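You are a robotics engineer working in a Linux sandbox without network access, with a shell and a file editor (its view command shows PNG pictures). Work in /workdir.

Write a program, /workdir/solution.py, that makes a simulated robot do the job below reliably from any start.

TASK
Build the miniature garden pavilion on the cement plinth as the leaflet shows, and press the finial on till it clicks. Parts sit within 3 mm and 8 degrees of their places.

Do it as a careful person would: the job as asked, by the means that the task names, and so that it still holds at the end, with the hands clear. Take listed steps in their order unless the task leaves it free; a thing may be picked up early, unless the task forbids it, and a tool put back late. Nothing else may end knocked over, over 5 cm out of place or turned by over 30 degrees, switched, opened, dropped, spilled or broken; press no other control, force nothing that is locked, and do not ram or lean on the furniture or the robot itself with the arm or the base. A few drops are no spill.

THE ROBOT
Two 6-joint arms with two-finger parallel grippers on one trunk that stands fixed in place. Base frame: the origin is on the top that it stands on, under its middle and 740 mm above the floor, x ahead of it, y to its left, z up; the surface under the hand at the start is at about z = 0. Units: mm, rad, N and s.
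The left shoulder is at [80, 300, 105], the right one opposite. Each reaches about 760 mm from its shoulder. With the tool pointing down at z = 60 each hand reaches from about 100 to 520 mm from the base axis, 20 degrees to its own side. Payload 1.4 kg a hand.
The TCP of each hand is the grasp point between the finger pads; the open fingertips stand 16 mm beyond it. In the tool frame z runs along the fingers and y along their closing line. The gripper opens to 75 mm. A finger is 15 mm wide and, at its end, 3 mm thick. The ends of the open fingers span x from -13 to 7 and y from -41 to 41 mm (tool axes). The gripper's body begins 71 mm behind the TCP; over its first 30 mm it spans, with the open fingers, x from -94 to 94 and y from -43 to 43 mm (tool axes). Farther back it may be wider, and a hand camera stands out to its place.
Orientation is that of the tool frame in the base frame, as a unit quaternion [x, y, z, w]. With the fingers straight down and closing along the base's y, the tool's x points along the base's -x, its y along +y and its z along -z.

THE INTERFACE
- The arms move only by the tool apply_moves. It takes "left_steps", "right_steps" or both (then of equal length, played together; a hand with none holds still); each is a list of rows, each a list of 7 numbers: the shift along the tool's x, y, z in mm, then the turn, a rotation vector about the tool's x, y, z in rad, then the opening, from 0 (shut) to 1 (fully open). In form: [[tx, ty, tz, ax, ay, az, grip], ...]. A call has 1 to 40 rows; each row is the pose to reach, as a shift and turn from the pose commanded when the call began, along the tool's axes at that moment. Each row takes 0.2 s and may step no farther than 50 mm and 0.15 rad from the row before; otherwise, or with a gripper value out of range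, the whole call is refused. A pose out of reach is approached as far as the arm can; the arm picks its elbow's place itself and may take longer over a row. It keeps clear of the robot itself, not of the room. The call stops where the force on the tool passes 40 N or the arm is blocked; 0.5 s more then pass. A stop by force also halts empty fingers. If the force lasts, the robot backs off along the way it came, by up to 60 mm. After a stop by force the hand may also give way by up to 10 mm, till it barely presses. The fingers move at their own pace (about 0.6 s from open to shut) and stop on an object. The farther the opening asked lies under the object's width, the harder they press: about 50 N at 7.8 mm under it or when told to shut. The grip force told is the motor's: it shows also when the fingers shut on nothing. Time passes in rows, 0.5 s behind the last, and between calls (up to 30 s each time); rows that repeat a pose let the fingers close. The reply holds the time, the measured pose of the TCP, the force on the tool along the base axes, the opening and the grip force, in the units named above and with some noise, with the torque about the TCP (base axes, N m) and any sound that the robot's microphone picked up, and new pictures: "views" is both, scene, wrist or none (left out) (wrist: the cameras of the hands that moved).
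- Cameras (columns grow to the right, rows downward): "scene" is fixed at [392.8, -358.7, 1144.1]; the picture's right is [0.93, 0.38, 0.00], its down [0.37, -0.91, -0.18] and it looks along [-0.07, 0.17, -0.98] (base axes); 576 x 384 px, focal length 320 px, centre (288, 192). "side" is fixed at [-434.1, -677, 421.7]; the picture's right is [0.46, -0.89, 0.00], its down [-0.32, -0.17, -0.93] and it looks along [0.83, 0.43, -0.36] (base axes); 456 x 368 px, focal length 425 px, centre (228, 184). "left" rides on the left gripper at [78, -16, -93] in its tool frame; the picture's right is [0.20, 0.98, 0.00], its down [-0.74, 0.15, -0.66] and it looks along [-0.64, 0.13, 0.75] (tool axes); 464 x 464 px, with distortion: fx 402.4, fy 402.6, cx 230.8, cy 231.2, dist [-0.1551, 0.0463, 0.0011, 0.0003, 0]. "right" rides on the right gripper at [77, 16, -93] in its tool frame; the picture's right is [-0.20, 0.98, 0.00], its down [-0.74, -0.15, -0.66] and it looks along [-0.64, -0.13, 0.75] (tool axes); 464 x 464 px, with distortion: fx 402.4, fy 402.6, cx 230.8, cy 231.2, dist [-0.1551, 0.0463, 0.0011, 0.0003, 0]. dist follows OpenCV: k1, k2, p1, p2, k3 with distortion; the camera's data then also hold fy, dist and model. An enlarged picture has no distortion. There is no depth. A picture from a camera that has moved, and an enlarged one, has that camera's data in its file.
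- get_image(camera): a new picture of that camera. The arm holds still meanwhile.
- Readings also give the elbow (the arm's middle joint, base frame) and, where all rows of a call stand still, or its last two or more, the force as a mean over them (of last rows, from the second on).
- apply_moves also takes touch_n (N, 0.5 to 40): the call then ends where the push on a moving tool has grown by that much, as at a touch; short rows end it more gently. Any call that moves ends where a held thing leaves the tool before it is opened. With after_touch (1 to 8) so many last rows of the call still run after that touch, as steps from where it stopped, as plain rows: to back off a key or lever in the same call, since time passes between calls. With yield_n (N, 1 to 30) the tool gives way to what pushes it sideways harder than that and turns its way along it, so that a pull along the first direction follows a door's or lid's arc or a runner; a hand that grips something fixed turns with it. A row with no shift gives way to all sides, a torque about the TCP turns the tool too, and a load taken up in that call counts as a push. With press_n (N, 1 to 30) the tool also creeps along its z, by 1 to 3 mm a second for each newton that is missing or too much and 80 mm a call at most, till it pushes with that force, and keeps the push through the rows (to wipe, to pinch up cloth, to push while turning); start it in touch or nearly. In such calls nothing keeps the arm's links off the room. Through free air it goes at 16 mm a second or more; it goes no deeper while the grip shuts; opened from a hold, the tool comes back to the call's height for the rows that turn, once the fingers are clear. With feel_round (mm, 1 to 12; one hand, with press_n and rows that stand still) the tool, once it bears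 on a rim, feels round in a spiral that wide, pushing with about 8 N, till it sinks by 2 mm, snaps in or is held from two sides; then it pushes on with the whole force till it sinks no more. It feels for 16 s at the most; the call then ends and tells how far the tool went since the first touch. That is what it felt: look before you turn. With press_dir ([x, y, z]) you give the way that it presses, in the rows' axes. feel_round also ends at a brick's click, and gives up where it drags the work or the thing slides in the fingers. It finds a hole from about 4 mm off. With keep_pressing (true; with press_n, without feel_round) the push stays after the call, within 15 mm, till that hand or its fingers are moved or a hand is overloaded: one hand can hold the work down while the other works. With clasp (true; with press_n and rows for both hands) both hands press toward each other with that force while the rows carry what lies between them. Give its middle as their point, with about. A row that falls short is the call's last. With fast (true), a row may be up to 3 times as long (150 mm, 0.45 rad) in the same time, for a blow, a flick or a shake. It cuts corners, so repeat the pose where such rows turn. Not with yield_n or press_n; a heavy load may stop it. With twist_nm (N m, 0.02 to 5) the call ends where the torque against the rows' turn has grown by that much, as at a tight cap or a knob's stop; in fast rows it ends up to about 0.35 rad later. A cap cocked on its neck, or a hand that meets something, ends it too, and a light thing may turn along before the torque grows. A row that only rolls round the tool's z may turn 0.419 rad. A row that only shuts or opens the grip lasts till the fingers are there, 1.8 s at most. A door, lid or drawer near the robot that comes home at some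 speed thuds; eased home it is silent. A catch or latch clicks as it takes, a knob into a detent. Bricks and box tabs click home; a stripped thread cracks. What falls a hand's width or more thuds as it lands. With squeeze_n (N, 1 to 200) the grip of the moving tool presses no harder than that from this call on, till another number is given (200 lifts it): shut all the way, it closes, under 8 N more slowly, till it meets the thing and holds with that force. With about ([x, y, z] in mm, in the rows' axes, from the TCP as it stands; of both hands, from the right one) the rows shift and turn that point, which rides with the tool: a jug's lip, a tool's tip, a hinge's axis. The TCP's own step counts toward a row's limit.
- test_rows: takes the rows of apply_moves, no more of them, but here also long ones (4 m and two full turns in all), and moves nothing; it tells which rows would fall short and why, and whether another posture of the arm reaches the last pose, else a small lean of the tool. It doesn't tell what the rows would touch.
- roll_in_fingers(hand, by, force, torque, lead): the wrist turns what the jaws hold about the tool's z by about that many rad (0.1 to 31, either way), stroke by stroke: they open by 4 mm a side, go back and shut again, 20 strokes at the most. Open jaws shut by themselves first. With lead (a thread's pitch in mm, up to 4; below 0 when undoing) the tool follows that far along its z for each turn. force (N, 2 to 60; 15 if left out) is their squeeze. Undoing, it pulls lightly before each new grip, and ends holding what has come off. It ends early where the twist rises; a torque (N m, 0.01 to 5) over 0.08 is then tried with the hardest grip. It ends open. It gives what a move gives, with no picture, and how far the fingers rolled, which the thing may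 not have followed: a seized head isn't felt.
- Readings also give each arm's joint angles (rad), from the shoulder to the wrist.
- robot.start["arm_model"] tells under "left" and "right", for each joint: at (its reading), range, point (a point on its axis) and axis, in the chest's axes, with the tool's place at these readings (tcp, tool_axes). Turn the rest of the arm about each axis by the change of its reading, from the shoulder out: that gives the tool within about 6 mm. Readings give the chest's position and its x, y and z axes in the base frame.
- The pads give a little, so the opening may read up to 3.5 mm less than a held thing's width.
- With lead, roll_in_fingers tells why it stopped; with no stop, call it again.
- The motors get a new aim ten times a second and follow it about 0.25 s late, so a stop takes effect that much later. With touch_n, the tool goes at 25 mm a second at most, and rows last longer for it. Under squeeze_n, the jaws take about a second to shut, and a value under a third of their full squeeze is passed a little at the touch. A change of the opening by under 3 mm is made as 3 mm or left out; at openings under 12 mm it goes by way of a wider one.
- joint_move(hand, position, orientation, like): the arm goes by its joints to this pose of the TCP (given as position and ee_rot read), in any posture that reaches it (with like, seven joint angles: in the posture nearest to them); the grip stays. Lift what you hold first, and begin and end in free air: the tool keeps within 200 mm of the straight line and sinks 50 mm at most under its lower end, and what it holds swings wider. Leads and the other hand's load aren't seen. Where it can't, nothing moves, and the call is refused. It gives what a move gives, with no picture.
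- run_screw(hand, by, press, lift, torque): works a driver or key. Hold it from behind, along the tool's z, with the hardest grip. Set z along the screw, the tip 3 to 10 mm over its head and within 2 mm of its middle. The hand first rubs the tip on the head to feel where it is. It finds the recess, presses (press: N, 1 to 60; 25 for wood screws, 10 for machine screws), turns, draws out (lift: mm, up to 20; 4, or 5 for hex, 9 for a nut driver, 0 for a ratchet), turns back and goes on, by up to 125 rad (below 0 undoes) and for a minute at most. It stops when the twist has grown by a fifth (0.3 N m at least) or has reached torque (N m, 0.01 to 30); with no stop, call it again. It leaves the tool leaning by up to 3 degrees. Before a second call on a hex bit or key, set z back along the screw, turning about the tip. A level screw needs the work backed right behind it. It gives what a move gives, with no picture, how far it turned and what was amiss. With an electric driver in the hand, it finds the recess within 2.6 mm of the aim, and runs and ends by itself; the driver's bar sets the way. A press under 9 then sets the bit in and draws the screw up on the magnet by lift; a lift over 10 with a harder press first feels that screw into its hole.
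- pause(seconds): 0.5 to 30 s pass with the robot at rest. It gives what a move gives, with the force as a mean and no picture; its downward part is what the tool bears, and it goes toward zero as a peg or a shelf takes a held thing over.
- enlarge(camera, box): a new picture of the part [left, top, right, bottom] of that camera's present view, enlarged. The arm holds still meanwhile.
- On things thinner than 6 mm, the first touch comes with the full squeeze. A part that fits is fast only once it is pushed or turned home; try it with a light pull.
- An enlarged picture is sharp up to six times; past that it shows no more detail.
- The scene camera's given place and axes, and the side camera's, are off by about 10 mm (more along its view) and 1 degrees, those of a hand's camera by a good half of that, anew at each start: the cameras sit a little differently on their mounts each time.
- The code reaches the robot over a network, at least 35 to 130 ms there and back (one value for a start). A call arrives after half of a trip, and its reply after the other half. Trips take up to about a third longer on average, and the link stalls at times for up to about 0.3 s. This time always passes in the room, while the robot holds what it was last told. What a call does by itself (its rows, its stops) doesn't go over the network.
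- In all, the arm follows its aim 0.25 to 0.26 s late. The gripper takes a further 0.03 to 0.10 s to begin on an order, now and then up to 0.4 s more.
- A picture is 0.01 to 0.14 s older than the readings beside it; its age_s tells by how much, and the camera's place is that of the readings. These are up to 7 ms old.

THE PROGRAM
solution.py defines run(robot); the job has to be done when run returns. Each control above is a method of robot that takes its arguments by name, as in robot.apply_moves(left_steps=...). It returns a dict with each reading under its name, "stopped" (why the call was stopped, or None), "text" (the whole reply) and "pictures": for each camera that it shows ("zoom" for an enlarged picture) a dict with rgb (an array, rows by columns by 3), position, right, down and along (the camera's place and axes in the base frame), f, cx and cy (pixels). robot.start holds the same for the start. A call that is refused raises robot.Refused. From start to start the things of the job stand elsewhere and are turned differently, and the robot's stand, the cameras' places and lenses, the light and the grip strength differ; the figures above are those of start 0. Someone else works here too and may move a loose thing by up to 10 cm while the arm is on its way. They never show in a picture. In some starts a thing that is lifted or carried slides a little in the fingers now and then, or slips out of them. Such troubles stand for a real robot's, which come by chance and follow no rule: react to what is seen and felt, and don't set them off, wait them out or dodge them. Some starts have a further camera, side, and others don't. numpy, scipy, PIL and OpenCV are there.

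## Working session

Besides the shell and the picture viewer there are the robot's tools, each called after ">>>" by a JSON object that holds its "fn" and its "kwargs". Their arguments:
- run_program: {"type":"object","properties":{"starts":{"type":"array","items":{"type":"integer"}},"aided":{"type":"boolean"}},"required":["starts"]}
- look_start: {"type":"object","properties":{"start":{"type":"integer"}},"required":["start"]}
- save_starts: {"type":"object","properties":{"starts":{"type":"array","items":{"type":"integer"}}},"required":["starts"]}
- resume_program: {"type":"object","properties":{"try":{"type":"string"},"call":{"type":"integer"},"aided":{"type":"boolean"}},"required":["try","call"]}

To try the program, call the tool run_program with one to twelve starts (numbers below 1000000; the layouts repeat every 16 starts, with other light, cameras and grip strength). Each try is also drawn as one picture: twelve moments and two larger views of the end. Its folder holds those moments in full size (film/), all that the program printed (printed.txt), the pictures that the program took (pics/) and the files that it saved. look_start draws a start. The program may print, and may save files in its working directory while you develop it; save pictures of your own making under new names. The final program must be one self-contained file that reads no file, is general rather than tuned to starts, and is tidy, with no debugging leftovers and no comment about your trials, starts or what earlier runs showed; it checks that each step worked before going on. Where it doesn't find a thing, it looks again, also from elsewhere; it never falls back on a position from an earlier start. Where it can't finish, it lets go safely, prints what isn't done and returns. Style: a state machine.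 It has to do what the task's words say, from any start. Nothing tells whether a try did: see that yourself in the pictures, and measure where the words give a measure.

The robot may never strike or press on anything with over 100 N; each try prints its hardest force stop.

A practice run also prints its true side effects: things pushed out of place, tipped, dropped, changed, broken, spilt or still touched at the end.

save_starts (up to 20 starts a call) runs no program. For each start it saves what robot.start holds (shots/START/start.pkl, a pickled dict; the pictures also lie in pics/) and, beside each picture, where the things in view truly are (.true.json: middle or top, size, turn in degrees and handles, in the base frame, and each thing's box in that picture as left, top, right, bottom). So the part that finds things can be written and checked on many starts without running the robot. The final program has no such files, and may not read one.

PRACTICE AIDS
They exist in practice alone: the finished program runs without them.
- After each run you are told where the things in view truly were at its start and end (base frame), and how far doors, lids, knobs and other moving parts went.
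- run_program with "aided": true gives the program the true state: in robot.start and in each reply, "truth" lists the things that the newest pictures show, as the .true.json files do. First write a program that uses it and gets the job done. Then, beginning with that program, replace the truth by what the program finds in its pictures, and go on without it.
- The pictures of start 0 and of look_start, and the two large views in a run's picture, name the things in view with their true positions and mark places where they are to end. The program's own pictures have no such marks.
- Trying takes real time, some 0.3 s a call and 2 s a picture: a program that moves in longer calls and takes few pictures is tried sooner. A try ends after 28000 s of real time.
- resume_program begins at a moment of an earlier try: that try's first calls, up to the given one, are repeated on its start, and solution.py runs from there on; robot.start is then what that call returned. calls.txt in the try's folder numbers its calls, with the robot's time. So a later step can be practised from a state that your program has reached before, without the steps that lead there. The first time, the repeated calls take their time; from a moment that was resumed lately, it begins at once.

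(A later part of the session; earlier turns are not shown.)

```bash
cd /workdir && cat src/00*.py src/10_geometry.py src/20_shape.py src/25_parts.py
```

```text
from functools import cached_property, lru_cache

import cv2
import numpy as np
from scipy.spatial import ConvexHull
from scipy.spatial.transform import Rotation

# ----------------------------------------------------------------------------
# Poses: 4x4 matrices, mm and rad. A small change of pose is (shift, turn).
# ----------------------------------------------------------------------------

X, Y, Z = np.eye(3)
DEG = np.pi / 180


def turn(vector):
    return cv2.Rodrigues(np.asarray(vector, float))[0]


def turn_vector(R):
    return Rotation.from_matrix(R).as_rotvec()


def spin(axis, angles):
    """Rotations about one unit axis, for any array of angles."""
    K, a = np.cross(np.eye(3), axis), np.asarray(angles, float)[..., None, None]
    return np.eye(3) + np.sin(a) * K + (1 - np.cos(a)) * (K @ K)


def nearest_rotation(M):
    u, _, vt = np.linalg.svd(M)
    return u @ vt


def pose(R=np.eye(3), p=(0, 0, 0)):
    T = np.zeros(np.broadcast_shapes(np.shape(R)[:-2], np.shape(p)[:-1]) + (4, 4))
    T[..., :3, :3], T[..., :3, 3], T[..., 3, 3] = R, p, 1
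    return T


def flat_pose(x, y, z=0.0, yaw=0.0):
    return pose(spin(Z, yaw), (x, y, z))


def inverse(T):
    return pose(T[:3, :3].T, -T[:3, :3].T @ T[:3, 3])


def carry(T, points):
    moved = np.asarray(points, float) @ np.swapaxes(T[..., :3, :3], -1, -2)
    return moved + (T[:3, 3] if T.ndim == 2 else T[..., None, :3, 3])


def nudge(T, change):
    return T @ pose(turn(change[3:]), change[:3])


def gap(A, B):
    """The change, along A's axes, that takes A to B."""
    D = inverse(A) @ B
    return np.r_[D[:3, 3], turn_vector(D[:3, :3])]


def shifted(T, by):
    return pose(T[..., :3, :3], T[..., :3, 3] + by)


def yaw_of(T):
    return np.arctan2(T[1, 0] - T[0, 1], T[0, 0] + T[1, 1])


def lean_of(T):
    return np.arccos(np.clip(T[2, 2], -1, 1))


def length(v):
    return float(np.linalg.norm(v))


def unit(v):
    return np.asarray(v, float) / max(length(v), 1e-9)


def wrapped(angle):
    return (angle + np.pi) % (2 * np.pi) - np.pi


def adjoint(T):
    A = np.zeros((6, 6))
    A[:3, :3] = A[3:, 3:] = T[:3, :3]
    A[:3, 3:] = np.cross(T[:3, 3], T[:3, :3].T).T
    return A


def spread(shift, degrees):
    """A pose's covariance from standard deviations; each argument is one number or three."""
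    return np.diag(np.r_[np.ones(3) * shift, np.ones(3) * degrees * DEG] ** 2)


def in_axes(R, covariance):
    """A covariance given along outer axes, for a frame that is turned by R against them."""
    A = adjoint(pose(R.T))
    return A @ covariance @ A.T



# ----------------------------------------------------------------------------
# Shapes: convex solids that fill space, and the edges that a camera sees.
# ----------------------------------------------------------------------------

def rectangle(width, depth, x=0.0, y=0.0):
    return np.array([[-1, -1], [1, -1], [1, 1], [-1, 1]]) * [width / 2, depth / 2] + [x, y]


def square(width, x=0.0, y=0.0):
    return rectangle(width, width, x, y)


def circle(radius, x=0.0, y=0.0, n=32):
    a = np.arange(n) * 2 * np.pi / n
    return np.c_[x + radius * np.cos(a), y + radius * np.sin(a)]


def at_height(outline, z):
    return np.c_[outline, np.full(len(outline), float(z))]


class Shape:
    def __init__(self):
        self.solids, self.lines, self.flanks = [], [], []

    def solid(self, *corners):
        self.solids.append(np.vstack(corners).astype(float))
        return self

    def stroke(self, points):
        self.lines += list(zip(points, points[1:]))
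        return self

    def rim(self, outline, z):
        return self.stroke(at_height(np.vstack([outline, outline[:1]]), z))

    def loft(self, low, z0, high, z1, foot=True, top=True, sides=True):
        A, B = at_height(low, z0), at_height(high, z1)
        for outline, z in [(low, z0)] * foot + [(high, z1)] * top:
            self.rim(outline, z)
        self.lines += list(zip(A, B)) * sides
        return self.solid(A, B)

    def block(self, outline, z0, z1, **edges):
        return self.loft(outline, z0, outline, z1, **edges)

    def filler(self, outline, z0, z1):
        return self.block(outline, z0, z1, foot=False, top=False, sides=False)

    def lathe(self, profile, rims):
        """A body turned about z, from (radius, height) pairs; rims: the pairs that show as circles."""
        for (r0, z0), (r1, z1) in zip(profile, profile[1:]):
            if z1 > z0:
                self.solid(at_height(circle(r0, n=16), z0), at_height(circle(r1, n=16), z1))
                self.flanks.append((r0, z0, r1, z1))
        for k in rims:
            self.rim(circle(profile[k][0]), profile[k][1])
        return self

    @cached_property
    def corners(self):
        return np.vstack(self.solids)

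    @cached_property
    def middle(self):
        return (self.corners.min(0) + self.corners.max(0)) / 2

    @cached_property
    def radius(self):
        return np.linalg.norm(self.corners - self.middle, axis=1).max()

    @cached_property
    def faces(self):
        """Each solid's face planes."""
        planes = [ConvexHull(corners).equations for corners in self.solids]
        return [p[np.unique(p.round(3), axis=0, return_index=True)[1]] for p in planes]

    @cached_property
    def _packed(self):
        return np.vstack(self.faces), np.cumsum([0] + [len(f) for f in self.faces[:-1]])

    @cached_property
    def skin(self):
        """Points spread evenly over the surface."""
        random = np.random.default_rng(0)
        tiles = np.vstack([corners[ConvexHull(corners).simplices] for corners in self.solids])
        area = np.linalg.norm(np.cross(tiles[:, 1] - tiles[:, 0], tiles[:, 2] - tiles[:, 0]), axis=1)
        chosen = tiles[random.choice(len(tiles), 300, p=area / area.sum())]
        return np.einsum("nk,nkj->nj", random.dirichlet(np.ones(3), len(chosen)), chosen)

    def edges(self, eye):
        """The fixed edges, and the outlines of round flanks as seen from eye."""
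        lines = list(self.lines)
        away, bearing = max(np.hypot(*eye[:2]), 1e-6), np.arctan2(eye[1], eye[0])
        for r0, z0, r1, z1 in self.flanks:
            cosine = (r0 + (r1 - r0) / (z1 - z0) * (eye[2] - z0)) / away
            for side in (-1, 1) if abs(cosine) < 1 else ():
                a = bearing + side * np.arccos(cosine)
                lines.append(([r0 * np.cos(a), r0 * np.sin(a), z0], [r1 * np.cos(a), r1 * np.sin(a), z1]))
        return np.array(lines, float).reshape(-1, 2, 3)

    def hides(self, points, eye, grow=-0.12):
        planes, first = self._packed
        out = points @ planes[:, :3].T + planes[:, 3] - grow
        rate = (eye - points) @ planes[:, :3].T + 1e-12
        cross = -out / rate
        enter = np.maximum.reduceat(np.where(rate < 0, cross, 0), first, axis=1)
        leave = np.minimum.reduceat(np.where(rate > 0, cross, 1), first, axis=1)
        return (np.maximum(enter, 0) < np.minimum(leave, 1)).any(1)


# ----------------------------------------------------------------------------
# The kit, and the leaflet's steps. Each thing's origin is under its middle;
# the plinth's is under the middle of the posts, with the step toward -y.
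# ----------------------------------------------------------------------------

CORNERS = square(100)
TIER = 30.0


def plinth_shape():
    shape = Shape().block(rectangle(164, 194, 0, -15), 0, 14.5).block(square(136), 14.5, TIER)
    for x, y in CORNERS:
        shape.rim(square(17, x, y), TIER)
    for radius, x, y in (8.6, -29, -14), (8.6, 29, -14), (10.6, 0, 4):
        shape.rim(circle(radius, x, y), TIER)
    return shape.rim(rectangle(47.6, 33.2, 0, -87.2), 14.5)


def step_shape():
    shape = Shape().filler(rectangle(46, 32), 0, 12).filler(rectangle(46, 16, 0, 8), 12, 20)
    profile = np.array([(-16, 1), (-16, 12), (0, 12), (0, 20), (16, 20), (16, 1), (-16, 1)])
    ends = [np.c_[np.full(len(profile), x), profile] for x in (-23, 23)]
    shape.lines += list(zip(*ends))[:-1]
    return shape.stroke(ends[0]).stroke(ends[1])


def post_shape():
    shape = Shape().block(square(16), 1, 12, top=False, sides=False).filler(square(14), 0, 1).filler(square(8), 12, 88)
    for x, y in square(2):
        shape.filler(square(5.5, 5.25 * x, 5.25 * y), 12, 91)
        shape.stroke(np.array([(8 * x, 8 * y, 1), (8 * x, 8 * y, 91)]))
        shape.stroke(np.array([(8 * x, 2.5 * y, 12), (8 * x, 2.5 * y, 91), (8 * x, 8 * y, 91),
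                               (2.5 * x, 8 * y, 91), (2.5 * x, 8 * y, 12)]))
    return shape.lathe([(3.3, 88), (3.3, 98), (1.7, 100)], [2])


def frame_shape():
    shape = Shape()
    for width in 118, 84:
        shape.rim(square(width), 0).rim(square(width), 12)
        shape.lines += list(zip(at_height(square(width), 0), at_height(square(width), 12)))
    for side in -50.5, 50.5:
        shape.filler(rectangle(118, 17, 0, side), 0, 12).filler(rectangle(17, 118, side, 0), 0, 12)
    for x, y in CORNERS:
        shape.rim(circle(4, x, y, 16), 12)
    return shape


def large_roof_shape():
    shape = Shape().block(square(82.8), 2, 8, top=False).filler(square(79), 0, 2).block(square(156), 8, 12)
    shape.loft(square(156), 12, square(90), 22, False, False, False).loft(square(90), 22, square(30), 41, False, False, False)
    return shape.block(square(30), 41, 62.6, foot=False).filler(square(27.2), 62.6, 64)


def small_roof_shape():
    shape = Shape().block(square(86), 0, 4).loft(square(86), 4, square(17.6), 25.5, False, False, False)
    return shape.lathe([(8, 25.5), (8, 40), (2.37, 40), (2.37, 47.5), (1.1, 49)], [0, 1])


def finial_shape():
    return Shape().lathe([(7.5, 0), (7.5, 10.4), (4.4, 13.5), (6.5, 16.6), (0.7, 27)], [0, 1, 3])


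def leaflet_shape():
    low, high = rectangle(420, 193), rectangle(420, 4, 0, 20)
    face = np.vstack([at_height(low[:2], 0), at_height(high[1::-1], 265), at_height(low[:1], 0)])
    return Shape().solid(at_height(low, 0), at_height(high, 265)).stroke(face)


class Kind:
    """turns: how often it looks the same in a turn about z (ROUND: always).
    holds: where it can be pinched, as (x, y, z, direction across the pinch in degrees, width, cost)."""

    def __init__(self, name, shape, colour, turns, holds=()):
        self.name, self.shape, self.colour, self.turns, self.holds = name, shape, colour, turns, holds

    def equals(self, T):
        return T @ flat_pose(0, 0, 0, np.arange(self.turns) * 2 * np.pi / self.turns)


ROUND = 24
PLINTH = Kind("plinth", plinth_shape(), "cement", 1)
RACK = Kind("parts holder", Shape().block(rectangle(230, 130), 0, 18), "pine", 1)
LEAFLET = Kind("leaflet", leaflet_shape(), "paper", 1)
STEP = Kind("step block", step_shape(), "stone", 1,
            [(0, 7, z, way, 46, cost) for z, cost in ((12, 0), (15.5, 1)) for way in (90, -90)]
            + [(0, 8, 17.5, way, 16, 2) for way in (0, 180)] + [(0, 0, 8, way, 32, 1) for way in (0, 180)])
STOOL = Kind("drum stool", Shape().lathe([(7.9, 0), (7.9, 24), (6.9, 25)], [0, 1]), "green", ROUND,
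             [(0, 0, 16, 0, 15.8, 0), (0, 0, 19.5, 0, 15.8, 0.7)])
TABLE = Kind("miniature table", Shape().lathe([(10, 0), (10, 28), (15.6, 28), (15.6, 37)], [0, 2, 3]), "stone", ROUND,
             [(0, 0, 30, 0, 31.2, 0), (0, 0, 33, 0, 31.2, 0.7)])
POST = Kind("grooved post", post_shape(), "red", 4,
            [(0, 0, z, 0, 16, cost) for z, cost in ((42, 0.3), (58, 0), (76, 0.6))])
SCREEN = Kind("lattice screen", Shape().block(rectangle(90.4, 4), 0, 70), "pine", 2,
              [(x, 0, z, 0, 4, abs(x) / 60 + cost) for x in (-26, 0, 26) for z, cost in ((24, 0.3), (42, 0), (58, 0.2))])
RAILING = Kind("low railing", Shape().block(rectangle(90.4, 4), 0, 32), "pine", 2,
               [(x, 0, z, 0, 4, abs(x) / 60 + cost) for x in (-26, 0, 26) for z, cost in ((21, 0), (25, 0.3))])
FRAME = Kind("beam frame", frame_shape(), "brown", 4,
             [(0, y, z, 0, 17, cost) for y in (-50.5, 50.5) for z, cost in ((6, 0), (8, 0.4), (9.5, 1.5))])
LARGE_ROOF = Kind("large roof", large_roof_shape(), "orange", 4, [(0, 0, 50, 0, 30, 0), (0, 0, 54, 0, 30, 0.5)])
SMALL_ROOF = Kind("small roof", small_roof_shape(), "orange", 4,
                  [(0, 0, z, way, 16, cost) for z, cost in ((32, 0), (35, 0.6)) for way in range(0, 90, 15)])
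FINIAL = Kind("finial", finial_shape(), "gold", ROUND, [(0, 0, 8.5, 0, 15, 0)])


class Place:
    """A part's place on the plinth; depth: how far it sinks from where it first meets its seat."""

    def __init__(self, kind, x, y, z, depth, degrees=0):
        self.kind, self.T, self.depth = kind, flat_pose(x, y, z, degrees * DEG), depth


LEAFLET_STEPS = [
    [Place(STEP, 0, -87.2, 10, 4.5)],
    [Place(STOOL, -29, -14, 22, 8), Place(STOOL, 29, -14, 22, 8)],
    [Place(TABLE, 0, 4, 22, 8)],
    [Place(POST, x, y, 18, 12) for x, y in CORNERS],
    [Place(SCREEN, 0, 50, TIER, 80)],
    [Place(RAILING, x, 0, TIER, 80, 90) for x in (-50, 50)],
    [Place(FRAME, 0, 0, 110, 8)],
    [Place(LARGE_ROOF, 0, 0, 114, 8)],
    [Place(SMALL_ROOF, 0, 0, 173, 5)],
    [Place(FINIAL, 0, 0, 213, 9)],
]
RACK_SLOTS = ([Place(POST, x, -45, 6, 12) for x in (-90, -30, 30, 90)]
              + [Place(RAILING, x, 5, 6, 12) for x in (-55, 55)] + [Place(SCREEN, 0, 47, 6, 12)])cat: 'src/00*.py': No such file or directory
```

```bash
cd /workdir && cat src/30_belief.py src/40_chain.py src/50_room.py
```

```text
# ----------------------------------------------------------------------------
# What is known of all poses: one Kalman filter over a tree of frames.
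# ----------------------------------------------------------------------------

class Frame:
    def __init__(self, belief, parent, local, covariance):
        self.belief, self.block = belief, slice(len(belief.cov), len(belief.cov) + 6)
        belief.frames.append(self)
        belief.cov = np.pad(belief.cov, (0, 6))
        self.reset(parent, local, covariance)

    def reset(self, parent, local, covariance):
        self.parent, self.local = parent, local
        self.belief.cov[self.block] = self.belief.cov[:, self.block] = 0
        self.loosen(covariance)

    def loosen(self, covariance):
        self.belief.cov[self.block, self.block] += covariance

    def change(self, by):
        self.local = nudge(self.local, by)

    def own_rates(self):
        return np.eye(6)

    @property
    def T(self):
        return self.local if self.parent is None else self.parent.T @ self.local

    def rates(self, seen_from=None):
        """How the pose changes with the filter's state."""
        J = np.zeros((6, len(self.belief.cov)))
        J[:, self.block] = self.own_rates()
        if self.parent is not None:
            J += adjoint(inverse(self.local)) @ self.parent.rates()
        if seen_from is not None:
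            J -= adjoint(inverse(self.T) @ seen_from.T) @ seen_from.rates()
        return J

    def covariance(self, seen_from=None):
        J = self.rates(seen_from)
        return J @ self.belief.cov @ J.T + 1e-10 * np.eye(6)

    def hang_on(self, parent):
        """From now on the frame moves with another parent."""
        A = np.eye(len(self.belief.cov))
        A[self.block] = self.rates(parent)
        self.belief.cov = A @ self.belief.cov @ A.T
        self.parent, self.local = parent, self.T if parent is None else inverse(parent.T) @ self.T


class Belief:
    def __init__(self):
        self.frames, self.cov = [], np.zeros((0, 0))

    def learn(self, frame, seen_from, T, information, pull=np.zeros(6), floor=np.zeros((6, 6))):
        """Takes in a measurement of a pose, given as its information and gradient at T, plus a floor of noise."""
        total = np.zeros(len(self.cov))
        for _ in range(3):
            J = frame.rates(seen_from)
            now = frame.T if seen_from is None else inverse(seen_from.T) @ frame.T
            cross = self.cov @ J.T
            gain = cross @ np.linalg.inv(np.eye(6) + information @ (floor + J @ cross))
            step = gain @ (pull + information @ (gap(now, T) + J @ total)) - total
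            total += step
            for each in self.frames:
                each.change(step[each.block])
        self.cov = self.cov - gain @ information @ cross.T
        self.cov = (self.cov + self.cov.T) / 2


class Thing(Frame):
    """A thing of the job. place: where it has been built in; known: whether it is where it is believed to be."""

    def __init__(self, belief, kind):
        super().__init__(belief, None, np.eye(4), spread(0, 0))
        self.kind, self.shape, self.place, self.known = kind, kind.shape, None, False

    @property
    def middle(self):
        return carry(self.T, self.shape.middle)


# ----------------------------------------------------------------------------
# The arm's build: its joints, and the room that it and its gripper take up.
# ----------------------------------------------------------------------------

JOINTS = [0, 1, 3, 4, 5, 6]
SHOULDER, ELBOW = 1, 2
FULL_GAP = 75.0
PAD = np.array([0.0, 0.0, 12.0])


def tool_axes(heading, tilt):
    """Fingers down with the camera behind, then tilted forward, then turned to this heading."""
    return spin(Z, heading) @ spin(-Y, tilt) @ np.diag([-1.0, 1.0, -1.0])


class Chain:
    """One upright joint, three that swing in one plane and a wrist whose two axes meet."""

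    def __init__(self, start, side):
        model = start["arm_model"][side]
        self.limits = np.array(model["range"])[JOINTS]
        self.points = np.array(model["point"])[JOINTS] + start["chest position"]
        self.axes = np.array([unit(a) for a in np.array(model["axis"])[JOINTS]])
        zero = self.links(-np.array(model["at"])[JOINTS])
        tool = zero[5] @ pose(np.array(model["tool_axes"]).T, np.array(model["tcp"]) + start["chest position"])
        self.axes = np.array([T[:3, :3] @ a for T, a in zip(zero, self.axes)]).round()
        self.points = np.array([carry(T, p) for T, p in zip(zero, self.points)])
        self.points[:, 1] = self.points[0, 1]
        self.points[3:, 0], self.points[4:, 2] = self.points[3:6:2, 0].mean(), self.points[4:, 2].mean()
        self.tool = pose(tool[:3, :3].round(), tool[:3, 3])
        self.base, self.wrist = self.points[0], carry(inverse(self.tool), self.points[5])
        forearm = self.points[3] - self.points[2]
        self.crook = np.arctan2(forearm[0], forearm[2])

    def links(self, q):
        """How each link has moved from where it is with all joints at zero."""
        moved = [np.eye(4)]
        for k, (axis, point) in enumerate(zip(self.axes, self.points)):
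            R = spin(axis, q[..., k])
            moved.append(moved[-1] @ pose(R, point - R @ point))
        return np.stack(moved[1:], -3)

    def forward(self, q):
        return self.links(q)[..., 5, :, :] @ self.tool

    def jacobian(self, q):
        """The TCP's shift and turn for each joint, along the base's axes."""
        links = self.links(q)
        axes = np.einsum("kij,kj->ki", links[:, :3, :3], self.axes)
        points = np.einsum("kij,kj->ki", links[:, :3, :3], self.points) + links[:, :3, 3]
        return np.vstack([np.cross(axes, (links[5] @ self.tool)[:3, 3] - points).T, axes.T])

    def solve(self, T):
        """The joint angles for each pose, limits aside; NaN where it is too far."""
        wrist = T[..., :3, :3] @ self.wrist + T[..., :3, 3] - self.base
        bearing, side = np.arctan2(wrist[..., 1], wrist[..., 0]), self.axes[4, 0]
        M = spin(Z, -bearing) @ T[..., :3, :3] @ self.tool[:3, :3].T
        pitch = np.arctan2(side * M[..., 0, 1], side * M[..., 2, 1])
        upper, fore, last = np.linalg.norm(np.diff(self.points[1:5], axis=0), axis=1)
        shoulder = self.points[1] - self.base
        out = np.hypot(wrist[..., 0], wrist[..., 1]) - shoulder[0] - last * np.sin(pitch)
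        up = wrist[..., 2] - shoulder[2] - last * np.cos(pitch)
        cosine = (out ** 2 + up ** 2 - upper ** 2 - fore ** 2) / (2 * upper * fore)
        bend = np.arccos(np.where(np.abs(cosine) < 1, cosine, np.nan))
        lean = np.arctan2(out, up) - np.arctan2(fore * np.sin(bend), upper + fore * np.cos(bend))
        return np.stack([bearing * self.axes[0, 2], lean, bend - self.crook, wrapped(pitch - lean - bend + self.crook),
                         np.arccos(np.clip(M[..., 1, 1], -1, 1)),
                         np.arctan2(side * M[..., 1, 0], -side * M[..., 1, 2])], -1)

    def strain(self, q):
        """What a posture costs: little in the middle of the joints' ranges, infinity at their ends."""
        room = np.minimum(q - self.limits[:, 0], self.limits[:, 1] - q) / DEG
        room[..., ELBOW] = np.minimum(room[..., ELBOW], (q[..., ELBOW] + self.crook) / DEG / 2 - 4)
        room[..., 4] = room[..., 4] / 3 - 2
        room = np.nan_to_num(room, nan=-1)
        return np.where(room.min(-1) > 3, (12 / np.maximum(room, 3) ** 1.3).sum(-1), np.inf)

    def bones(self, q):
        """Points along the links, from the shoulder to the gripper's motor; the links are 45 mm thick around them."""
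        links, P = self.links(q), self.points
        motor = carry(self.tool, self.wrist + Z * 50)
        spans = [(1, P[1], P[2], 7), (2, P[2] - 50 * X, P[3], 8), (3, P[3], P[4] - 30 * X, 3), (5, P[5], motor, 2)]
        return np.concatenate([carry(links[..., k, :, :], np.linspace(a, b, n)) for k, a, b, n in spans], -2)


FINGER_FRONT = np.array([(6.3, 0.0, 16), (6.5, 0.8, -11), (6.4, 2.9, -46), (6.4, 3.6, -58)])
FINGER_OUTSIDE = np.array([(6.3, 2.9, 16), (6.5, 7.5, -11), (6.4, 21.9, -46), (6.4, 27, -58)])
FINGER_BACK = np.array([(-4.2, 0, 16), (-17.2, 0.1, 2.5), (-52.6, 2.5, -36), (-94, 3.6, -52)])


@lru_cache(maxsize=None)
def gripper_shape(opening):
    """The fingers, with the edges that the hand's own camera sees, and the body behind them."""
    shape = Shape().filler(rectangle(106, max(90, opening + 56), -41, 0), -101, -56)
    for side in -1, 1:
        front, outside, back = [(line + Y * opening / 2) * [1, side, 1] for line in (FINGER_FRONT, FINGER_OUTSIDE, FINGER_BACK)]
        shape.stroke(np.vstack([outside[2::-1], front[:3]])).stroke(np.vstack([front[:1], back[:3]]))
        for k in range(3):
            shape.solid(front[k:k + 2], outside[k:k + 2], back[k:k + 2], back[k:k + 2] + 3 * side * Y)
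    return shape


@lru_cache(maxsize=None)
def gripper_cloud(opening, camera_side):
    """Points on the gripper and its camera, and for each the least of Room.MARGINS that it has to keep."""
    def along(line, step):
        return np.vstack([np.linspace(a, b, int(length(b - a) / step) + 2) for a, b in zip(line, line[1:])])

    def box(low, high, counts):
        grid = np.stack(np.meshgrid(*map(np.linspace, low, high, counts)), -1).reshape(-1, 3)
        return grid[((grid == low) | (grid == high)).any(1)]

    thick = FINGER_BACK + [[0, 3, 0], [0, 5, 0], [0, 14, 0], [0, 22, 0]]
    lines = [FINGER_FRONT, FINGER_OUTSIDE, FINGER_BACK, thick, (FINGER_FRONT + FINGER_BACK) / 2, (FINGER_OUTSIDE + thick) / 2]
    finger = np.vstack([along(line, 7) for line in lines]) + Y * opening / 2
    body = box((-94, -45, -101), (12, 45, -62), (6, 5, 2))
    camera = np.vstack([carry(pose(spin(Y, -41 * DEG), (88, 0, -106)), box((-17, -17, -17), (17, 17, 17), (3, 3, 3))),
                        along(np.array([(0, 0, -115), (70, 0, -115)]), 18)])
    points = np.vstack([finger, finger * [1, -1, 1], body, camera + Y * 16 * camera_side])
    return points, (np.arange(len(points)) >= 2 * len(finger)).astype(int)


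# ----------------------------------------------------------------------------
# Planning: a height map of what stands on the table, and ways that keep clear of it.
# ----------------------------------------------------------------------------

class Room:
    """bodies: (shape, pose) pairs; bounds: the part of the room that the arms keep to; spheres: the other arm."""
    CELL, ORIGIN, SIZE = 2.0, np.array([-400.0, -1000.0]), (660, 1000)
    MARGINS = np.array([2, 6, 12, 20, 32, 46, 52, 60, 70])
    LINK = 5
    COSTS = np.array([np.inf, 3.0, 1.0, 0.25, 0.0])

    def __init__(self, bodies, bounds, spheres):
        self.spheres = spheres
        self.top = np.full(self.SIZE, 900.0, np.float32)
        low, high = self.cells(np.array(bounds))
        self.top[low[0]:high[0], low[1]:high[1]] = 0
        for shape, T in bodies:
            for corners, faces in zip(shape.solids, shape.faces):
                self.paint(carry(T, corners), faces @ inverse(T))
        maps, grown, steps = [], self.top, 0
        for margin in self.MARGINS:
            while steps * self.CELL < margin:
                grown = cv2.dilate(grown, cv2.getStructuringElement((cv2.MORPH_RECT, cv2.MORPH_CROSS, cv2.MORPH_CROSS)[steps % 3], (3, 3)))
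                steps += 1
            maps.append(grown + (0.75 * margin - 0.5))
        self.maps = np.array(maps, np.float32)

    def cells(self, points):
        return np.clip(((points[..., :2] - self.ORIGIN) / self.CELL + 0.5).astype(int), 0, np.array(self.SIZE) - 1)

    def paint(self, corners, faces):
        low, high = self.cells(corners.min(0)), self.cells(corners.max(0)) + 1
        grid = np.stack(np.mgrid[low[0]:high[0], low[1]:high[1]], -1) * self.CELL + self.ORIGIN
        slope = np.where(np.abs(faces[:, 2]) < 1e-3, 1e-3, faces[:, 2])
        z = -(grid @ faces[:, :2].T + faces[:, 3] - 0.05) / slope
        top, bottom = z[..., slope > 0].min(-1), z[..., slope < 0].max(-1)
        patch = self.top[low[0]:high[0], low[1]:high[1]]
        np.maximum(patch, np.where(top >= bottom, top, 0), out=patch)

    def freedom(self, points, grades):
        """For each set of points: 0 if one is closer than its margin, up to 4 if all keep three margins more."""
        cells = self.cells(points)
        cells = cells[..., 0] * self.SIZE[1] + cells[..., 1] + grades * self.top.size
        return sum((points[..., 2] > self.maps.take(cells + k * self.top.size)).all(-1).astype(int) for k in range(4))

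    def cost(self, arm, q, opening, load=None):
        """What each posture costs for coming near things, the other arm or the arm itself."""
        q = q + arm.joints.offsets
        points, grades = gripper_cloud(round(opening), arm.camera_side)
        if load is not None:
            points, grades = np.vstack([points, load]), np.r_[grades, np.zeros(len(load), int)]
        points, bones = carry(arm.chain.forward(q), points), arm.chain.bones(q)
        freedom = np.minimum(self.freedom(points, grades), self.freedom(bones[..., 3:, :], self.LINK))
        coarse = np.concatenate([points[..., 5::12, :], points[..., grades > 0, :][..., -32::3, :]], -2)
        own = np.linalg.norm(coarse[..., None, :] - bones[..., None, :9, :], axis=-1).min((-1, -2)) - 50
        other = np.linalg.norm(np.concatenate([coarse, bones], -2)[..., None, :] - self.spheres, axis=-1).min((-1, -2)) - 95
        return self.COSTS[np.minimum(freedom, np.clip(np.minimum(own, other) // 8 + 1, 0, 4).astype(int))]


def rising(arm, tools, straight):
    """Joint paths away from tool poses: straight up, then by the shoulder alone, which is always in reach."""
    column = arm.solve(shifted(tools[..., None, :, :], Z * np.linspace(0, straight, int(straight / 14) + 2)[:, None]))
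    lever = np.linalg.norm(tools[..., :2, 3] - arm.chain.base[:2], axis=-1)
    swing = np.array([10, 22, 36, 52]) / np.maximum(lever[..., None], 250)
    return np.concatenate([column, column[..., -1:, :] - swing[..., None] * np.eye(6)[SHOULDER]], -2)


def approach_costs(arm, room, tools, straight, opening):
    """What it costs to bring the tool down to each of these poses, and away again."""
    paths = rising(arm, tools, straight)
    costs = arm.chain.strain(paths).max(-1)
    for pick in slice(0, 1), slice(1, None):
        open_ = np.isfinite(costs)
        if open_.any():
            costs[open_] += room.cost(arm, paths[open_][:, pick], opening).mean(-1)
    return costs


def route(arm, room, goal, load=None):
    """A joint path through free air from where the arm is to goal, or None."""
    def through(*stops):
        stops = [arm.q, *stops, goal]
        legs = [np.linspace(a, b, int(np.abs(b - a).max() / (1.6 * DEG)) + 2)[1:] for a, b in zip(stops, stops[1:])]
        path = np.vstack(legs)
        costs = room.cost(arm, path, arm.opening, load)
        leaving = np.logical_and.accumulate(~np.isfinite(costs)) & (np.arange(len(path)) < 4)
        return np.where(leaving, 10, costs).sum() + 0.03 * len(path), path

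    def raised(q, degrees):
        return np.clip(q - np.eye(6)[SHOULDER] * degrees * DEG, *(arm.chain.limits + [0.08, -0.08]).T)

    tries = [through()]
    for first, last in (5, 5), (12, 12), (22, 22), (35, 35), (10, 35), (35, 10), (55, 55):
        if min(cost for cost, _ in tries) > 0.03 * len(tries[0][1]) + 1.2:
            tries.append(through(raised(arm.q, first), raised(goal, last)))
    random = np.random.default_rng(0)
    for _ in range(40):
        if not np.isfinite(min(cost for cost, _ in tries)):
            middle = raised((arm.q + goal + arm.home) / 3 + random.normal(size=6) * 0.4, 0)
            tries.append(through(raised(arm.q, random.uniform(0, 30)), middle, raised(goal, random.uniform(0, 30))))
    cost, path = min(tries, key=lambda each: each[0])
    return path if np.isfinite(cost) else None


class Grasp:
    """The tool's pose in a part's frame, and how wide the part is there."""

    def __init__(self, hold, tilt):
        x, y, z, way, self.width, cost = hold
        R = tool_axes(way * DEG, tilt * DEG)
        self.T, self.tilt = pose(R, np.array([x, y, z]) - R @ PAD), tilt
        self.cost = cost + (min(abs(tilt - 12), 60) / 40) ** 2


@lru_cache(maxsize=None)
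def grasps_of(kind):
    return [Grasp(hold, tilt) for hold in kind.holds for tilt in range(-30, 111, 10)]


def grasp_costs(arm, room, kind, T, straight, play):
    """For each grasp of a part at T: the cost of its best way in, and the part's equal pose that goes with it."""
    grasps, equals = grasps_of(kind), kind.equals(T)
    tools = equals @ np.array([grasp.T for grasp in grasps])[:, None]
    widths, costs = np.array([grasp.width for grasp in grasps]), np.empty(tools.shape[:2])
    for width in set(widths):
        costs[widths == width] = approach_costs(arm, room, tools[widths == width], straight, min(width + play, FULL_GAP))
    return costs.min(1), equals[costs.argmin(1)]
```

```bash
cd /workdir && cat old/30_vision.py dev/core.py dev/truth.py dev/t_plan.py dev/pa.py dev/p11.py tools/mont.py tools/build.sh
```

```text
# ----------------------------------------------------------------------------
# Vision: shapes are fitted to the edges in pictures. Cameras and bodies are
# frames with a pose; ties say what is known of those poses beforehand.
# ----------------------------------------------------------------------------

class Frame:
    def __init__(self, T, shape=None, name=""):
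        self.T, self.shape, self.name = T, shape, name


class Tie:
    """Frame b is expected at pose T from frame a (None: the room), with a spread along b's axes."""

    def __init__(self, a, b, sigma, T=None):
        self.a, self.b = a, b
        self.T = inverse(self.origin()) @ b.T if T is None else T
        self.weight = np.diag(1 / sigma) if sigma.ndim == 1 else np.linalg.inv(np.linalg.cholesky(sigma))

    def origin(self):
        return np.eye(4) if self.a is None else self.a.T

    def strain(self):
        return self.weight @ gap(self.origin() @ self.T, self.b.T)


class View:
    """A picture without distortion, taken from the frame camera."""

    def __init__(self, picture, camera=None):
        axes = nearest_rotation(np.array([picture[k] for k in ("right", "down", "along")], float).T)
        self.told = pose(axes, picture["position"])
        self.camera = camera or Frame(self.told.copy())
        self.f, self.centre = picture["f"], np.array([picture["cx"], picture["cy"]]) - 0.5
        self.rgb = np.ascontiguousarray(picture["rgb"])
        self.size = np.array(self.rgb.shape[1::-1])
        self.image = cv2.GaussianBlur(np.log(self.rgb.astype(np.float32) + 25), (0, 0), 0.8)
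        self.grain = float(np.median(np.linalg.norm(self.image[2::3, ::3] - self.image[:-2:3, ::3], axis=2))) / 2
        self._coarse = {}

    def project(self, points):
        Q = carry(inverse(self.camera.T), points)
        return Q[..., :2] / np.maximum(Q[..., 2:], 1.0) * self.f + self.centre

    def ray(self, pixel):
        return unit(self.camera.T[:3, :3] @ np.r_[(np.asarray(pixel) - self.centre) / self.f, 1])

    def ground(self, pixel, z):
        ray, eye = self.ray(pixel), self.camera.T[:3, 3]
        return eye + ray * (z - eye[2]) / ray[2]

    def contains(self, pixels, border=4):
        return ((pixels > border) & (pixels < self.size - 1 - border)).all(-1)

    def edge_offsets(self, pixels, normals, reach):
        """For each pixel: how far along its normal edges of the same direction lie, and how sure each is."""
        steps = np.arange(-reach - 2, reach + 3)
        along = normals[:, ::-1] * [1, -1]
        strips = []
        for side in (-2, 0, 2):
            at = (pixels[:, None] + normals[:, None] * steps[:, None] + side * along[:, None]).astype(np.float32)
            strips.append(cv2.remap(self.image, at[..., 0], at[..., 1], cv2.INTER_LINEAR, borderMode=cv2.BORDER_REPLICATE))
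        mean = sum(strips) / 3
        across = np.linalg.norm(mean[:, 2:] - mean[:, :-2], axis=2) / 2
        lengthwise = np.linalg.norm(strips[2] - strips[0], axis=2)[:, 2:-2] / 4
        a, b, c = across[:, :-2], across[:, 1:-1], across[:, 2:]
        floor = 0.005 + 1.2 * self.grain
        peak = (b >= a) & (b > c) & (b > floor) & (lengthwise < 0.5 * b + self.grain)
        offsets = steps[2:-2] + np.clip(0.5 * (a - c) / np.minimum(a - 2 * b + c, -1e-9), -1, 1)
        return offsets, np.where(peak, np.minimum(np.sqrt(b / (5 * floor)), 1), 0)

    def coarse_edges(self, shrink):
        """Smooth maps of the edges in 12 directions, on a grid that is shrink pixels wide."""
        if shrink not in self._coarse:
            small = cv2.resize(self.image, None, fx=1 / shrink, fy=1 / shrink, interpolation=cv2.INTER_AREA)
            gx, gy = cv2.Sobel(small, cv2.CV_32F, 1, 0) / 8, cv2.Sobel(small, cv2.CV_32F, 0, 1) / 8
            maps = []
            for a in np.arange(12) * np.pi / 12:
                across = np.linalg.norm(gx * np.cos(a) + gy * np.sin(a), axis=2)
                along = np.linalg.norm(gy * np.cos(a) - gx * np.sin(a), axis=2)
                edge = np.sqrt(np.clip((across - 1.5 * along - 0.5 * self.grain) / 0.08, 0, 1))
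                maps.append(cv2.GaussianBlur(edge, (0, 0), 0.8) - 0.7 * cv2.GaussianBlur(edge, (0, 0), 4))
            self._coarse[shrink] = np.array(maps, np.float32)
        return self._coarse[shrink]


class Sight:
    """A body in a view, with the other bodies that may hide it."""

    def __init__(self, view, body, others=(), slack=0.0):
        self.view, self.body, self.slack = view, body, slack
        self.others = [o for o in others if o is not body]
        self.points = np.zeros((0, 3))
        self.offsets = None

    def sample(self, step=5.0):
        """Spreads points over the edges that show."""
        view, T = self.view, self.body.T
        eye = carry(inverse(T), view.camera.T[:3, 3])
        lines = self.body.shape.edges(eye)
        lines = lines[(carry(inverse(view.camera.T) @ T, lines)[..., 2] > 15).all(1)]
        ends = view.project(carry(T, lines))
        span = np.linalg.norm(ends[:, 1] - ends[:, 0], axis=1) + 1e-9
        marks = np.r_[0, np.cumsum(np.minimum(span, 1500))]
        at = np.arange(step / 2, marks[-1], step)
        line = np.searchsorted(marks, at) - 1
        share = (at - marks[line]) / np.diff(marks)[line]
        points = lines[line, 0] + (lines[line, 1] - lines[line, 0]) * share[:, None]
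        normals = ((ends[:, 1] - ends[:, 0]) / span[:, None])[line, ::-1] * [-1, 1]
        keep = np.flatnonzero(view.contains(view.project(carry(T, points))))
        keep = keep[~self.body.shape.hides(points[keep], eye)]
        for other in self.others:
            into = inverse(other.T)
            keep = keep[~other.shape.hides(carry(into @ T, points[keep]), carry(into, view.camera.T[:3, 3]),
                                           getattr(other, "halo", -0.12))]
        self.points, self.normals = points[keep], normals[keep]
        self.offsets = None

    def pixels(self):
        return self.view.project(carry(self.body.T, self.points))

    def measure(self, reach):
        self.sample()
        if len(self.points):
            self.start = self.pixels()
            self.offsets, self.sureness = self.view.edge_offsets(self.start, self.normals, reach)

    def misses(self, width):
        """How far each point is from the edge that suits it best, and that edge's weight."""
        left = self.offsets - ((self.pixels() - self.start) * self.normals).sum(1)[:, None]
        weight = self.sureness / (1 + (left / width) ** 2) ** 2
        rows, best = np.arange(len(left)), weight.argmax(1)
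        return left[rows, best], weight[rows, best]

    def rates(self, directions):
        """How the points move along these picture directions as the body and the camera change."""
        to_camera = inverse(self.view.camera.T) @ self.body.T
        Q = carry(to_camera, self.points)
        g = np.c_[directions, -(directions * Q[:, :2]).sum(1) / Q[:, 2]] * self.view.f / Q[:, 2:]
        local = g @ to_camera[:3, :3]
        return [(self.body, np.c_[local, np.cross(self.points, local)]),
                (self.view.camera, -np.c_[g, np.cross(Q, g)])]

    def support(self):
        """The share of the edges that the picture bears out, and how many points that rests on."""
        self.measure(3)
        if self.offsets is None:
            return 0.0, 0
        return float(self.misses(1.6)[1].mean()), len(self.points)


class Fit:
    """Moves the tied frames till the sights agree with their pictures."""
    EDGE_NOISE = 1.5

    def __init__(self, ties, sights=()):
        self.ties, self.sights = list(ties), list(sights)
        self.frames = list({id(t.b): t.b for t in self.ties}.values())

    def _rows(self, rates):
        J = np.zeros((len(rates[0][1]), 6 * len(self.frames)))
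        for frame, block in rates:
            for k, free in enumerate(self.frames):
                if free is frame:
                    J[:, 6 * k:6 * k + 6] += block
        return J

    def _system(self, sights, width):
        H, g = 0, 0
        for tie in self.ties:
            J = self._rows([(tie.b, tie.weight), (tie.a, -tie.weight @ adjoint(inverse(tie.b.T) @ tie.origin()))])
            H, g = H + J.T @ J, g - J.T @ tie.strain()
        for sight in sights:
            if sight.offsets is not None:
                miss, weight = sight.misses(width)
                J = self._rows(sight.rates(sight.normals))
                weighted = J.T * weight / max(self.EDGE_NOISE, width) ** 2
                H, g = H + weighted @ J, g + weighted @ miss
        return H, g

    def _move(self, change):
        for frame, part in zip(self.frames, change.reshape(-1, 6)):
            frame.T = nudge(frame.T, part)

    def state(self):
        return [frame.T for frame in self.frames]

    def restore(self, state):
        for frame, T in zip(self.frames, state):
            frame.T = T

    def strain(self):
        return sum(length(tie.strain()) ** 2 for tie in self.ties)

    def refine(self, widths=(2.5, 1.2), renew=None):
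        for width in widths:
            for sight in renew or self.sights:
                sight.measure(int(2.5 * width) + 1)
            for _ in range(4):
                self._move(np.linalg.solve(*self._system(self.sights, width)))

    def covariance(self, frame, seen_from=None):
        C = np.linalg.inv(self._system(self.sights, 1.2)[0])
        rates = [(frame, np.eye(6))]
        if seen_from is not None:
            rates.append((seen_from, -adjoint(inverse(frame.T) @ seen_from.T)))
        J = self._rows(rates)
        return J @ C @ J.T

    def guesses(self, sight, count=6, draws=120):
        """The likeliest changes of the frames that lay the sight's edges on edges of its picture."""
        sight.sample(7.0)
        if len(sight.points) < 8:
            return []
        keep = np.linspace(0, len(sight.points) - 1, min(len(sight.points), 220)).astype(int)
        sight.points, sight.normals = sight.points[keep], sight.normals[keep]
        pixels = sight.pixels()
        H = self._system([s for s in self.sights if s is not sight], 1.2)[0]
        C = np.linalg.inv(H)
        J = np.stack([self._rows(sight.rates(np.tile(d, (len(keep), 1)))) for d in np.eye(2)], 1)
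        slide = J.mean(0)
        S = slide @ C @ slide.T + np.eye(2)
        gain = C @ slide.T @ np.linalg.inv(S)
        shrink = 3 if np.ptp(pixels, axis=0).max() > 130 else 2
        reach = np.minimum(np.ceil(3 * np.sqrt(np.diag(S)) / shrink), 50).astype(int) + 1
        grid = np.stack(np.meshgrid(*[np.arange(-r, r + 1) for r in reach]), -1)
        unlikely = 0.004 * np.einsum("...i,ij,...j", grid * shrink, np.linalg.inv(S), grid * shrink)
        margin = reach.max() + 1
        maps = np.pad(sight.view.coarse_edges(shrink), ((0, 0), (margin, margin), (margin, margin)))
        windows = np.lib.stride_tricks.sliding_window_view(maps, grid.shape[:2], axis=(1, 2))
        layer = np.round(np.arctan2(sight.normals[:, 1], sight.normals[:, 0]) * 12 / np.pi).astype(int) % 12
        random, root = np.random.default_rng(0), np.linalg.cholesky(C)
        found = [(-np.inf, np.zeros(len(C)))]
        for k in range(draws):
            later = k > draws // 2
            around = sorted(found, key=lambda f: -f[0])[k % 5][1] if later else 0
            change = around + root @ random.normal(size=len(C)) * (0.4 if later else 1.1) * (k > 0)
            change -= gain @ slide @ change
            cells = np.round((pixels + J @ change + 0.5) / shrink - 0.5).astype(int) + margin - reach
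            cells = np.clip(cells, 0, np.array(windows.shape[2:0:-1]) - 1)
            score = windows[layer, cells[:, 1], cells[:, 0]].mean(0) - unlikely
            best = np.unravel_index(score.argmax(), score.shape)
            found.append((score[best], change + gain @ (grid[best] * shrink)))
        chosen = []
        for _, change in sorted(found, key=lambda f: -f[0]):
            if all(np.sqrt(((J @ (change - other)) ** 2).sum(1).mean()) > 3 for other in chosen):
                chosen.append(change)
                if len(chosen) == count:
                    break
        return chosen

    def search(self, sight, **effort):
        """Adds the sight, finds it from afar and returns the share of its edges that is borne out."""
        if sight not in self.sights:
            self.sights.append(sight)
        start, best = self.state(), (-np.inf, self.state())
        for change in self.guesses(sight, **effort):
            self._move(change)
            self.refine((4.0, 2.2, 1.2), [sight])
            share, count = sight.support()
            merit = share * min(count / 12, 1) - 0.003 * self.strain()
            if merit > best[0]:
                best = merit, self.state()
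            self.restore(start)
        self.restore(best[1])
        self.refine((1.2,))
        return sight.support()[0]

import glob,sys,pickle,json,time
sys.path.insert(0,'/workdir/tools')
from mont import mont
for _f in sorted(glob.glob('/workdir/src/[0-9]*.py')):
    exec(compile(open(_f).read(),_f,'exec'))
def draw(sights,scale=1,view=None):
    v=view or sights[0].view
    im=cv2.resize(v.rgb[:,:,::-1].copy(),None,fx=scale,fy=scale,interpolation=cv2.INTER_AREA if scale<1 else cv2.INTER_CUBIC)
    for s in sights:
        s=Sight(s.view,s.body,s.others);s.sample(3/scale)
        for p in ((s.pixels()+.5)*scale-.5): im[int(np.clip(round(p[1]),0,im.shape[0]-1)),int(np.clip(round(p[0]),0,im.shape[1]-1))]=(0,255,0)
    return im
from core import *
NAMES={'cement plinth':PLINTH,'step block':STEP,'miniature table':TABLE,'drum stool':STOOL,'grooved post':POST,'low railing':RAILING,'lattice screen':SCREEN,'beam frame':FRAME,'large roof':LARGE_ROOF,'small roof':SMALL_ROOF,'finial':FINIAL,'parts holder':RACK,'leaflet':LEAFLET}
def true_pose(t):
    k=NAMES[t['name']];x,y,z=t['centre'];T=flat_pose(x,y,t['foot_top_z'][0],t['yaw']*DEG)
    if k is PLINTH: T=T@flat_pose(0,15)
    if k is FINIAL and t['tilt']>45: T=pose(spin(Z,t['yaw']*DEG)@spin(Y,t['tilt']*DEG),[x,y,6.5])@flat_pose(0,0,-13.5)
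    return k,T
def layout(n):
    d={}
    for f in glob.glob(f'/workdir/shots/{n%16}/pics/*.true.json'):
        for x in json.load(open(f))['things']: d[(x['name'],tuple(x['centre']))]=x
    L=[true_pose(t) for t in d.values()]
    if not any(k is RACK for k,_ in L): L.append((RACK,[T for k,T in L if k is SCREEN][0]@flat_pose(0,-47,-6)))
    return L
def start(n): return pickle.load(open(f'/workdir/shots/{n%16}/start.pkl','rb'))
from truth import *
import types
class FA:
    def __init__(s,st,side):
        s.side=side;s.chain=Chain(st,side);s.joints=types.SimpleNamespace(offsets=np.zeros(6));s.camera_side=1 if side=='right' else -1;s.home=np.array([0,-60,140,-60,90,0])*DEG;s.q=s.home
    def solve(s,T): return s.chain.solve(T)
BASE=Shape().block(square(90),0,150)
def describe(g): return f'{g.tilt}'
for n in map(int,sys.argv[1:]):
    t0=time.time();st=start(n);arms=[FA(st,s) for s in('left','right')];L=layout(n);P=[T for k,T in L if k is PLINTH][0]
    fixed=[(BASE,flat_pose(60,y)) for y in(-300,300)]+[(Shape().block(square(70),0,900),np.eye(4))]
    out=[]
    for step in LEAFLET_STEPS:
        for pl in step:
            i=[j for j,(k,T) in enumerate(L) if k is pl.kind and not hasattr(T,'x')][0];k,T=L[i];res=[]
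            for a,b in(arms,arms[::-1]):
                sp=b.chain.bones(b.home);bounds=[(-300,-900),(740,800)]
                r1=Room(fixed+[(k_.shape,T_) for k_,T_ in L],bounds,sp)
                c1,_=grasp_costs(a,r1,k,T,16 if T[2,3]>4 and k is not FINIAL else 4,20)
                best=None
                for drop in((0,20,40,60) if pl.depth>50 else (0,)):
                    G=shifted(P@pl.T,Z*drop)
                    r2=Room(fixed+[(k_.shape,T_) for j,(k_,T_) in enumerate(L) if j!=i]+[(k.shape,G)],bounds,sp)
                    c2,_=grasp_costs(a,r2,k,G,pl.depth+5-drop,10);c2=c2+drop/20
                    best=c2 if best is None else np.minimum(best,c2)
                tot=c1+best+[g.cost for g in grasps_of(k)];j=tot.argmin()
                res.append((tot[j],a.side[0],grasps_of(k)[j].tilt,c1.min(),best.min()))
            r=min(res)
            out.append(f'{k.name.split()[-1][:5]}:{r[1]}{r[2]}/{r[0]:.0f}' if np.isfinite(r[0]) else f'**{k.name}(pick {res[0][3]:.0f},{res[1][3]:.0f} put {res[0][4]:.0f},{res[1][4]:.0f})')
            class Built(np.ndarray): x=1
            L[i]=(k,(P@pl.T).view(Built))
    print(n,' '.join(out),f'{time.time()-t0:.0f}s',flush=True)

import pickle
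LOG=[]
class A:
    def __init__(s,robot,side):
        s.r,s.side=robot,side;s.ch=Chain(robot.start,side);s.note(robot.start);s.aim=None;s.grip=1.0
        s.band=np.array([.4,1.0,1.1,.7,.8,.7])*DEG
    def note(s,r):
        s.last=r;s.q=np.array(r[s.side+'_joint angles'])[JOINTS]
        if r['stopped'] or 'reach' in r['text']: print('!!',r['text'])
    def jump(s,T):
        s.note(s.r.joint_move(hand=s.side,position=T[:3,3].tolist(),orientation=Rotation.from_matrix(T[:3,:3]).as_quat().tolist()))
        s.aim=s.ch.solve(T,s.q)
    def rows(s,aims,**kw):
        T0=s.ch.forward(s.aim);full=[s.aim]
        for a in aims:
            d=gap(s.ch.forward(full[-1]),s.ch.forward(a));n=int(max(length(d[:3])/45,length(d[3:])/.14))+1
            full+=list(np.linspace(full[-1],a,n+1)[1:])
        aims=full[1:]
        s.note(s.r.apply_moves(**{s.side+'_steps':[[*gap(T0,s.ch.forward(a)).tolist(),s.grip] for a in aims]},**kw));s.aim=aims[-1].copy()
        LOG.append((s.tag,np.array(aims),s.q,{k:v for k,v in s.last.items() if k not in('pictures','text')}))
    def pause(s,t):
        s.note(s.r.pause(seconds=t));LOG.append((s.tag+'_p',s.aim[None],s.q,{k:v for k,v in s.last.items() if k not in('pictures','text')}))
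    def shot(s,tag,box=(0,0,464,464),cam=None):
        p=s.r.enlarge(camera=cam or s.side,box=list(box))['pictures']['zoom'];LOG.append((tag,p,s.q,{k:v for k,v in s.last.items() if k not in('pictures','text')}));cv2.imwrite(tag+'.png',p['rgb'][:,:,::-1])

MOUNT={'right':pose(np.array([[-0.202, -0.7394, -0.6423], [0.9794, -0.1529, -0.1321], [-0.0005, -0.6557, 0.755]]),[77.5,16.3,-93.8]),'left':pose(np.array([[0.2041, -0.7384, -0.6427], [0.9789, 0.1548, 0.1331], [0.0012, -0.6563, 0.7545]]),[77.5,-16,-93.8])}
def see(side,P,dist,heading,tilt,up=0.):
    R=tool_axes(heading*DEG,tilt*DEG);M=MOUNT[side]
    return pose(R,np.array(P,float)-R@M[:3,:3]@unit([0,-up,1])*dist-R@M[:3,3])
def line(a,T,n=6):
    T0=a.ch.forward(a.aim);d=gap(T0,T);q=a.aim;out=[]
    for f in np.linspace(0,1,n+1)[1:]:
        q=a.ch.solve(nudge(T0,d*f),q);out.append(q)
    a.rows(out+[q])
def hold(a,g): a.grip=g;a.rows([a.aim]*6)
def run(robot):
    LOG.append(('start',robot.start))
    R=A(robot,'right');R.tag='r'
    TP=lambda h,t,p:pose(tool_axes(h*DEG,t*DEG),p)
    R.grip=0;R.jump(TP(10,20,[380,-230,190]));hold(R,0)
    q0=R.aim.copy();rng=np.random.default_rng(0)
    # run-ups of all joints at once from 3 deg, same direction, aims varied a little
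    for name,n,size in(('a',3,3.),('b',6,3.),('c',2,5.)):
        for k in range(14):
            aim=q0+rng.uniform(-.3,.3,6)*DEG;s=np.array([1,1,-1,1,1,1.])
            R.tag='back';R.rows([aim-s*size*DEG]*2)
            R.tag='up'+name;R.rows(list(np.linspace(aim-s*size*DEG,aim,n+1)[1:]));R.pause(1.)
    # single joint plunges with the others centred
    for j in(1,2,3):
        for k in range(4):
            R.tag='back';R.rows([q0+rng.uniform(-2,2,6)*DEG]*2);R.tag='mid';R.rows([R.q.copy()]*2)
            a=R.aim.copy()
            for d in np.arange(1,11)*.25:
                b=a.copy();b[j]+=d*DEG;R.tag=f'pl{j}';R.rows([b])
    R.tag='push';R.jump(TP(-11,30,[215,-72,110]));line(R,TP(-11,30,[215,-72,26]))
    for x in range(230,345,10):
        line(R,TP(-11,30,[x,-72-(x-215)*.194,26]),2);print(x,R.last['right_position'],R.last['right_contact_force'],R.last['stopped'])
        if R.last['stopped']: break
    R.aim=R.q.copy() if R.last['stopped'] else R.aim
    line(R,TP(-11,30,[215,-72,110]))
    pickle.dump(LOG,open('log.pkl','wb'))
import sys,cv2,numpy as np
def mont(ims,cols,out,h=None,names=None):
    H=h or max(i.shape[0] for i in ims)
    ims=[cv2.resize(i,(int(i.shape[1]*H/i.shape[0]),H),interpolation=cv2.INTER_AREA if H<i.shape[0] else cv2.INTER_CUBIC) for i in ims]
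    if names:
        for i,n in zip(ims,names): cv2.putText(i,n,(4,14),0,0.45,(0,0,0),3);cv2.putText(i,n,(4,14),0,0.45,(0,255,255),1)
    rows=[np.hstack(ims[k:k+cols]) for k in range(0,len(ims),cols)]
    W=max(r.shape[1] for r in rows)
    cv2.imwrite(out,np.vstack([np.pad(r,((0,0),(0,W-r.shape[1]),(0,0))) for r in rows]))
if __name__=='__main__':
    cols=int(sys.argv[1]);h=int(sys.argv[2]);f=sys.argv[3:]
    mont([cv2.imread(x) for x in f],cols,'/workdir/view/m.png',h or None,[x.split('/')[-1][:-4] for x in f])
#!/bin/bash
cd /workdir; cat src/[0-9]*.py "$@" > solution.py; python3 -m py_compile solution.py
```

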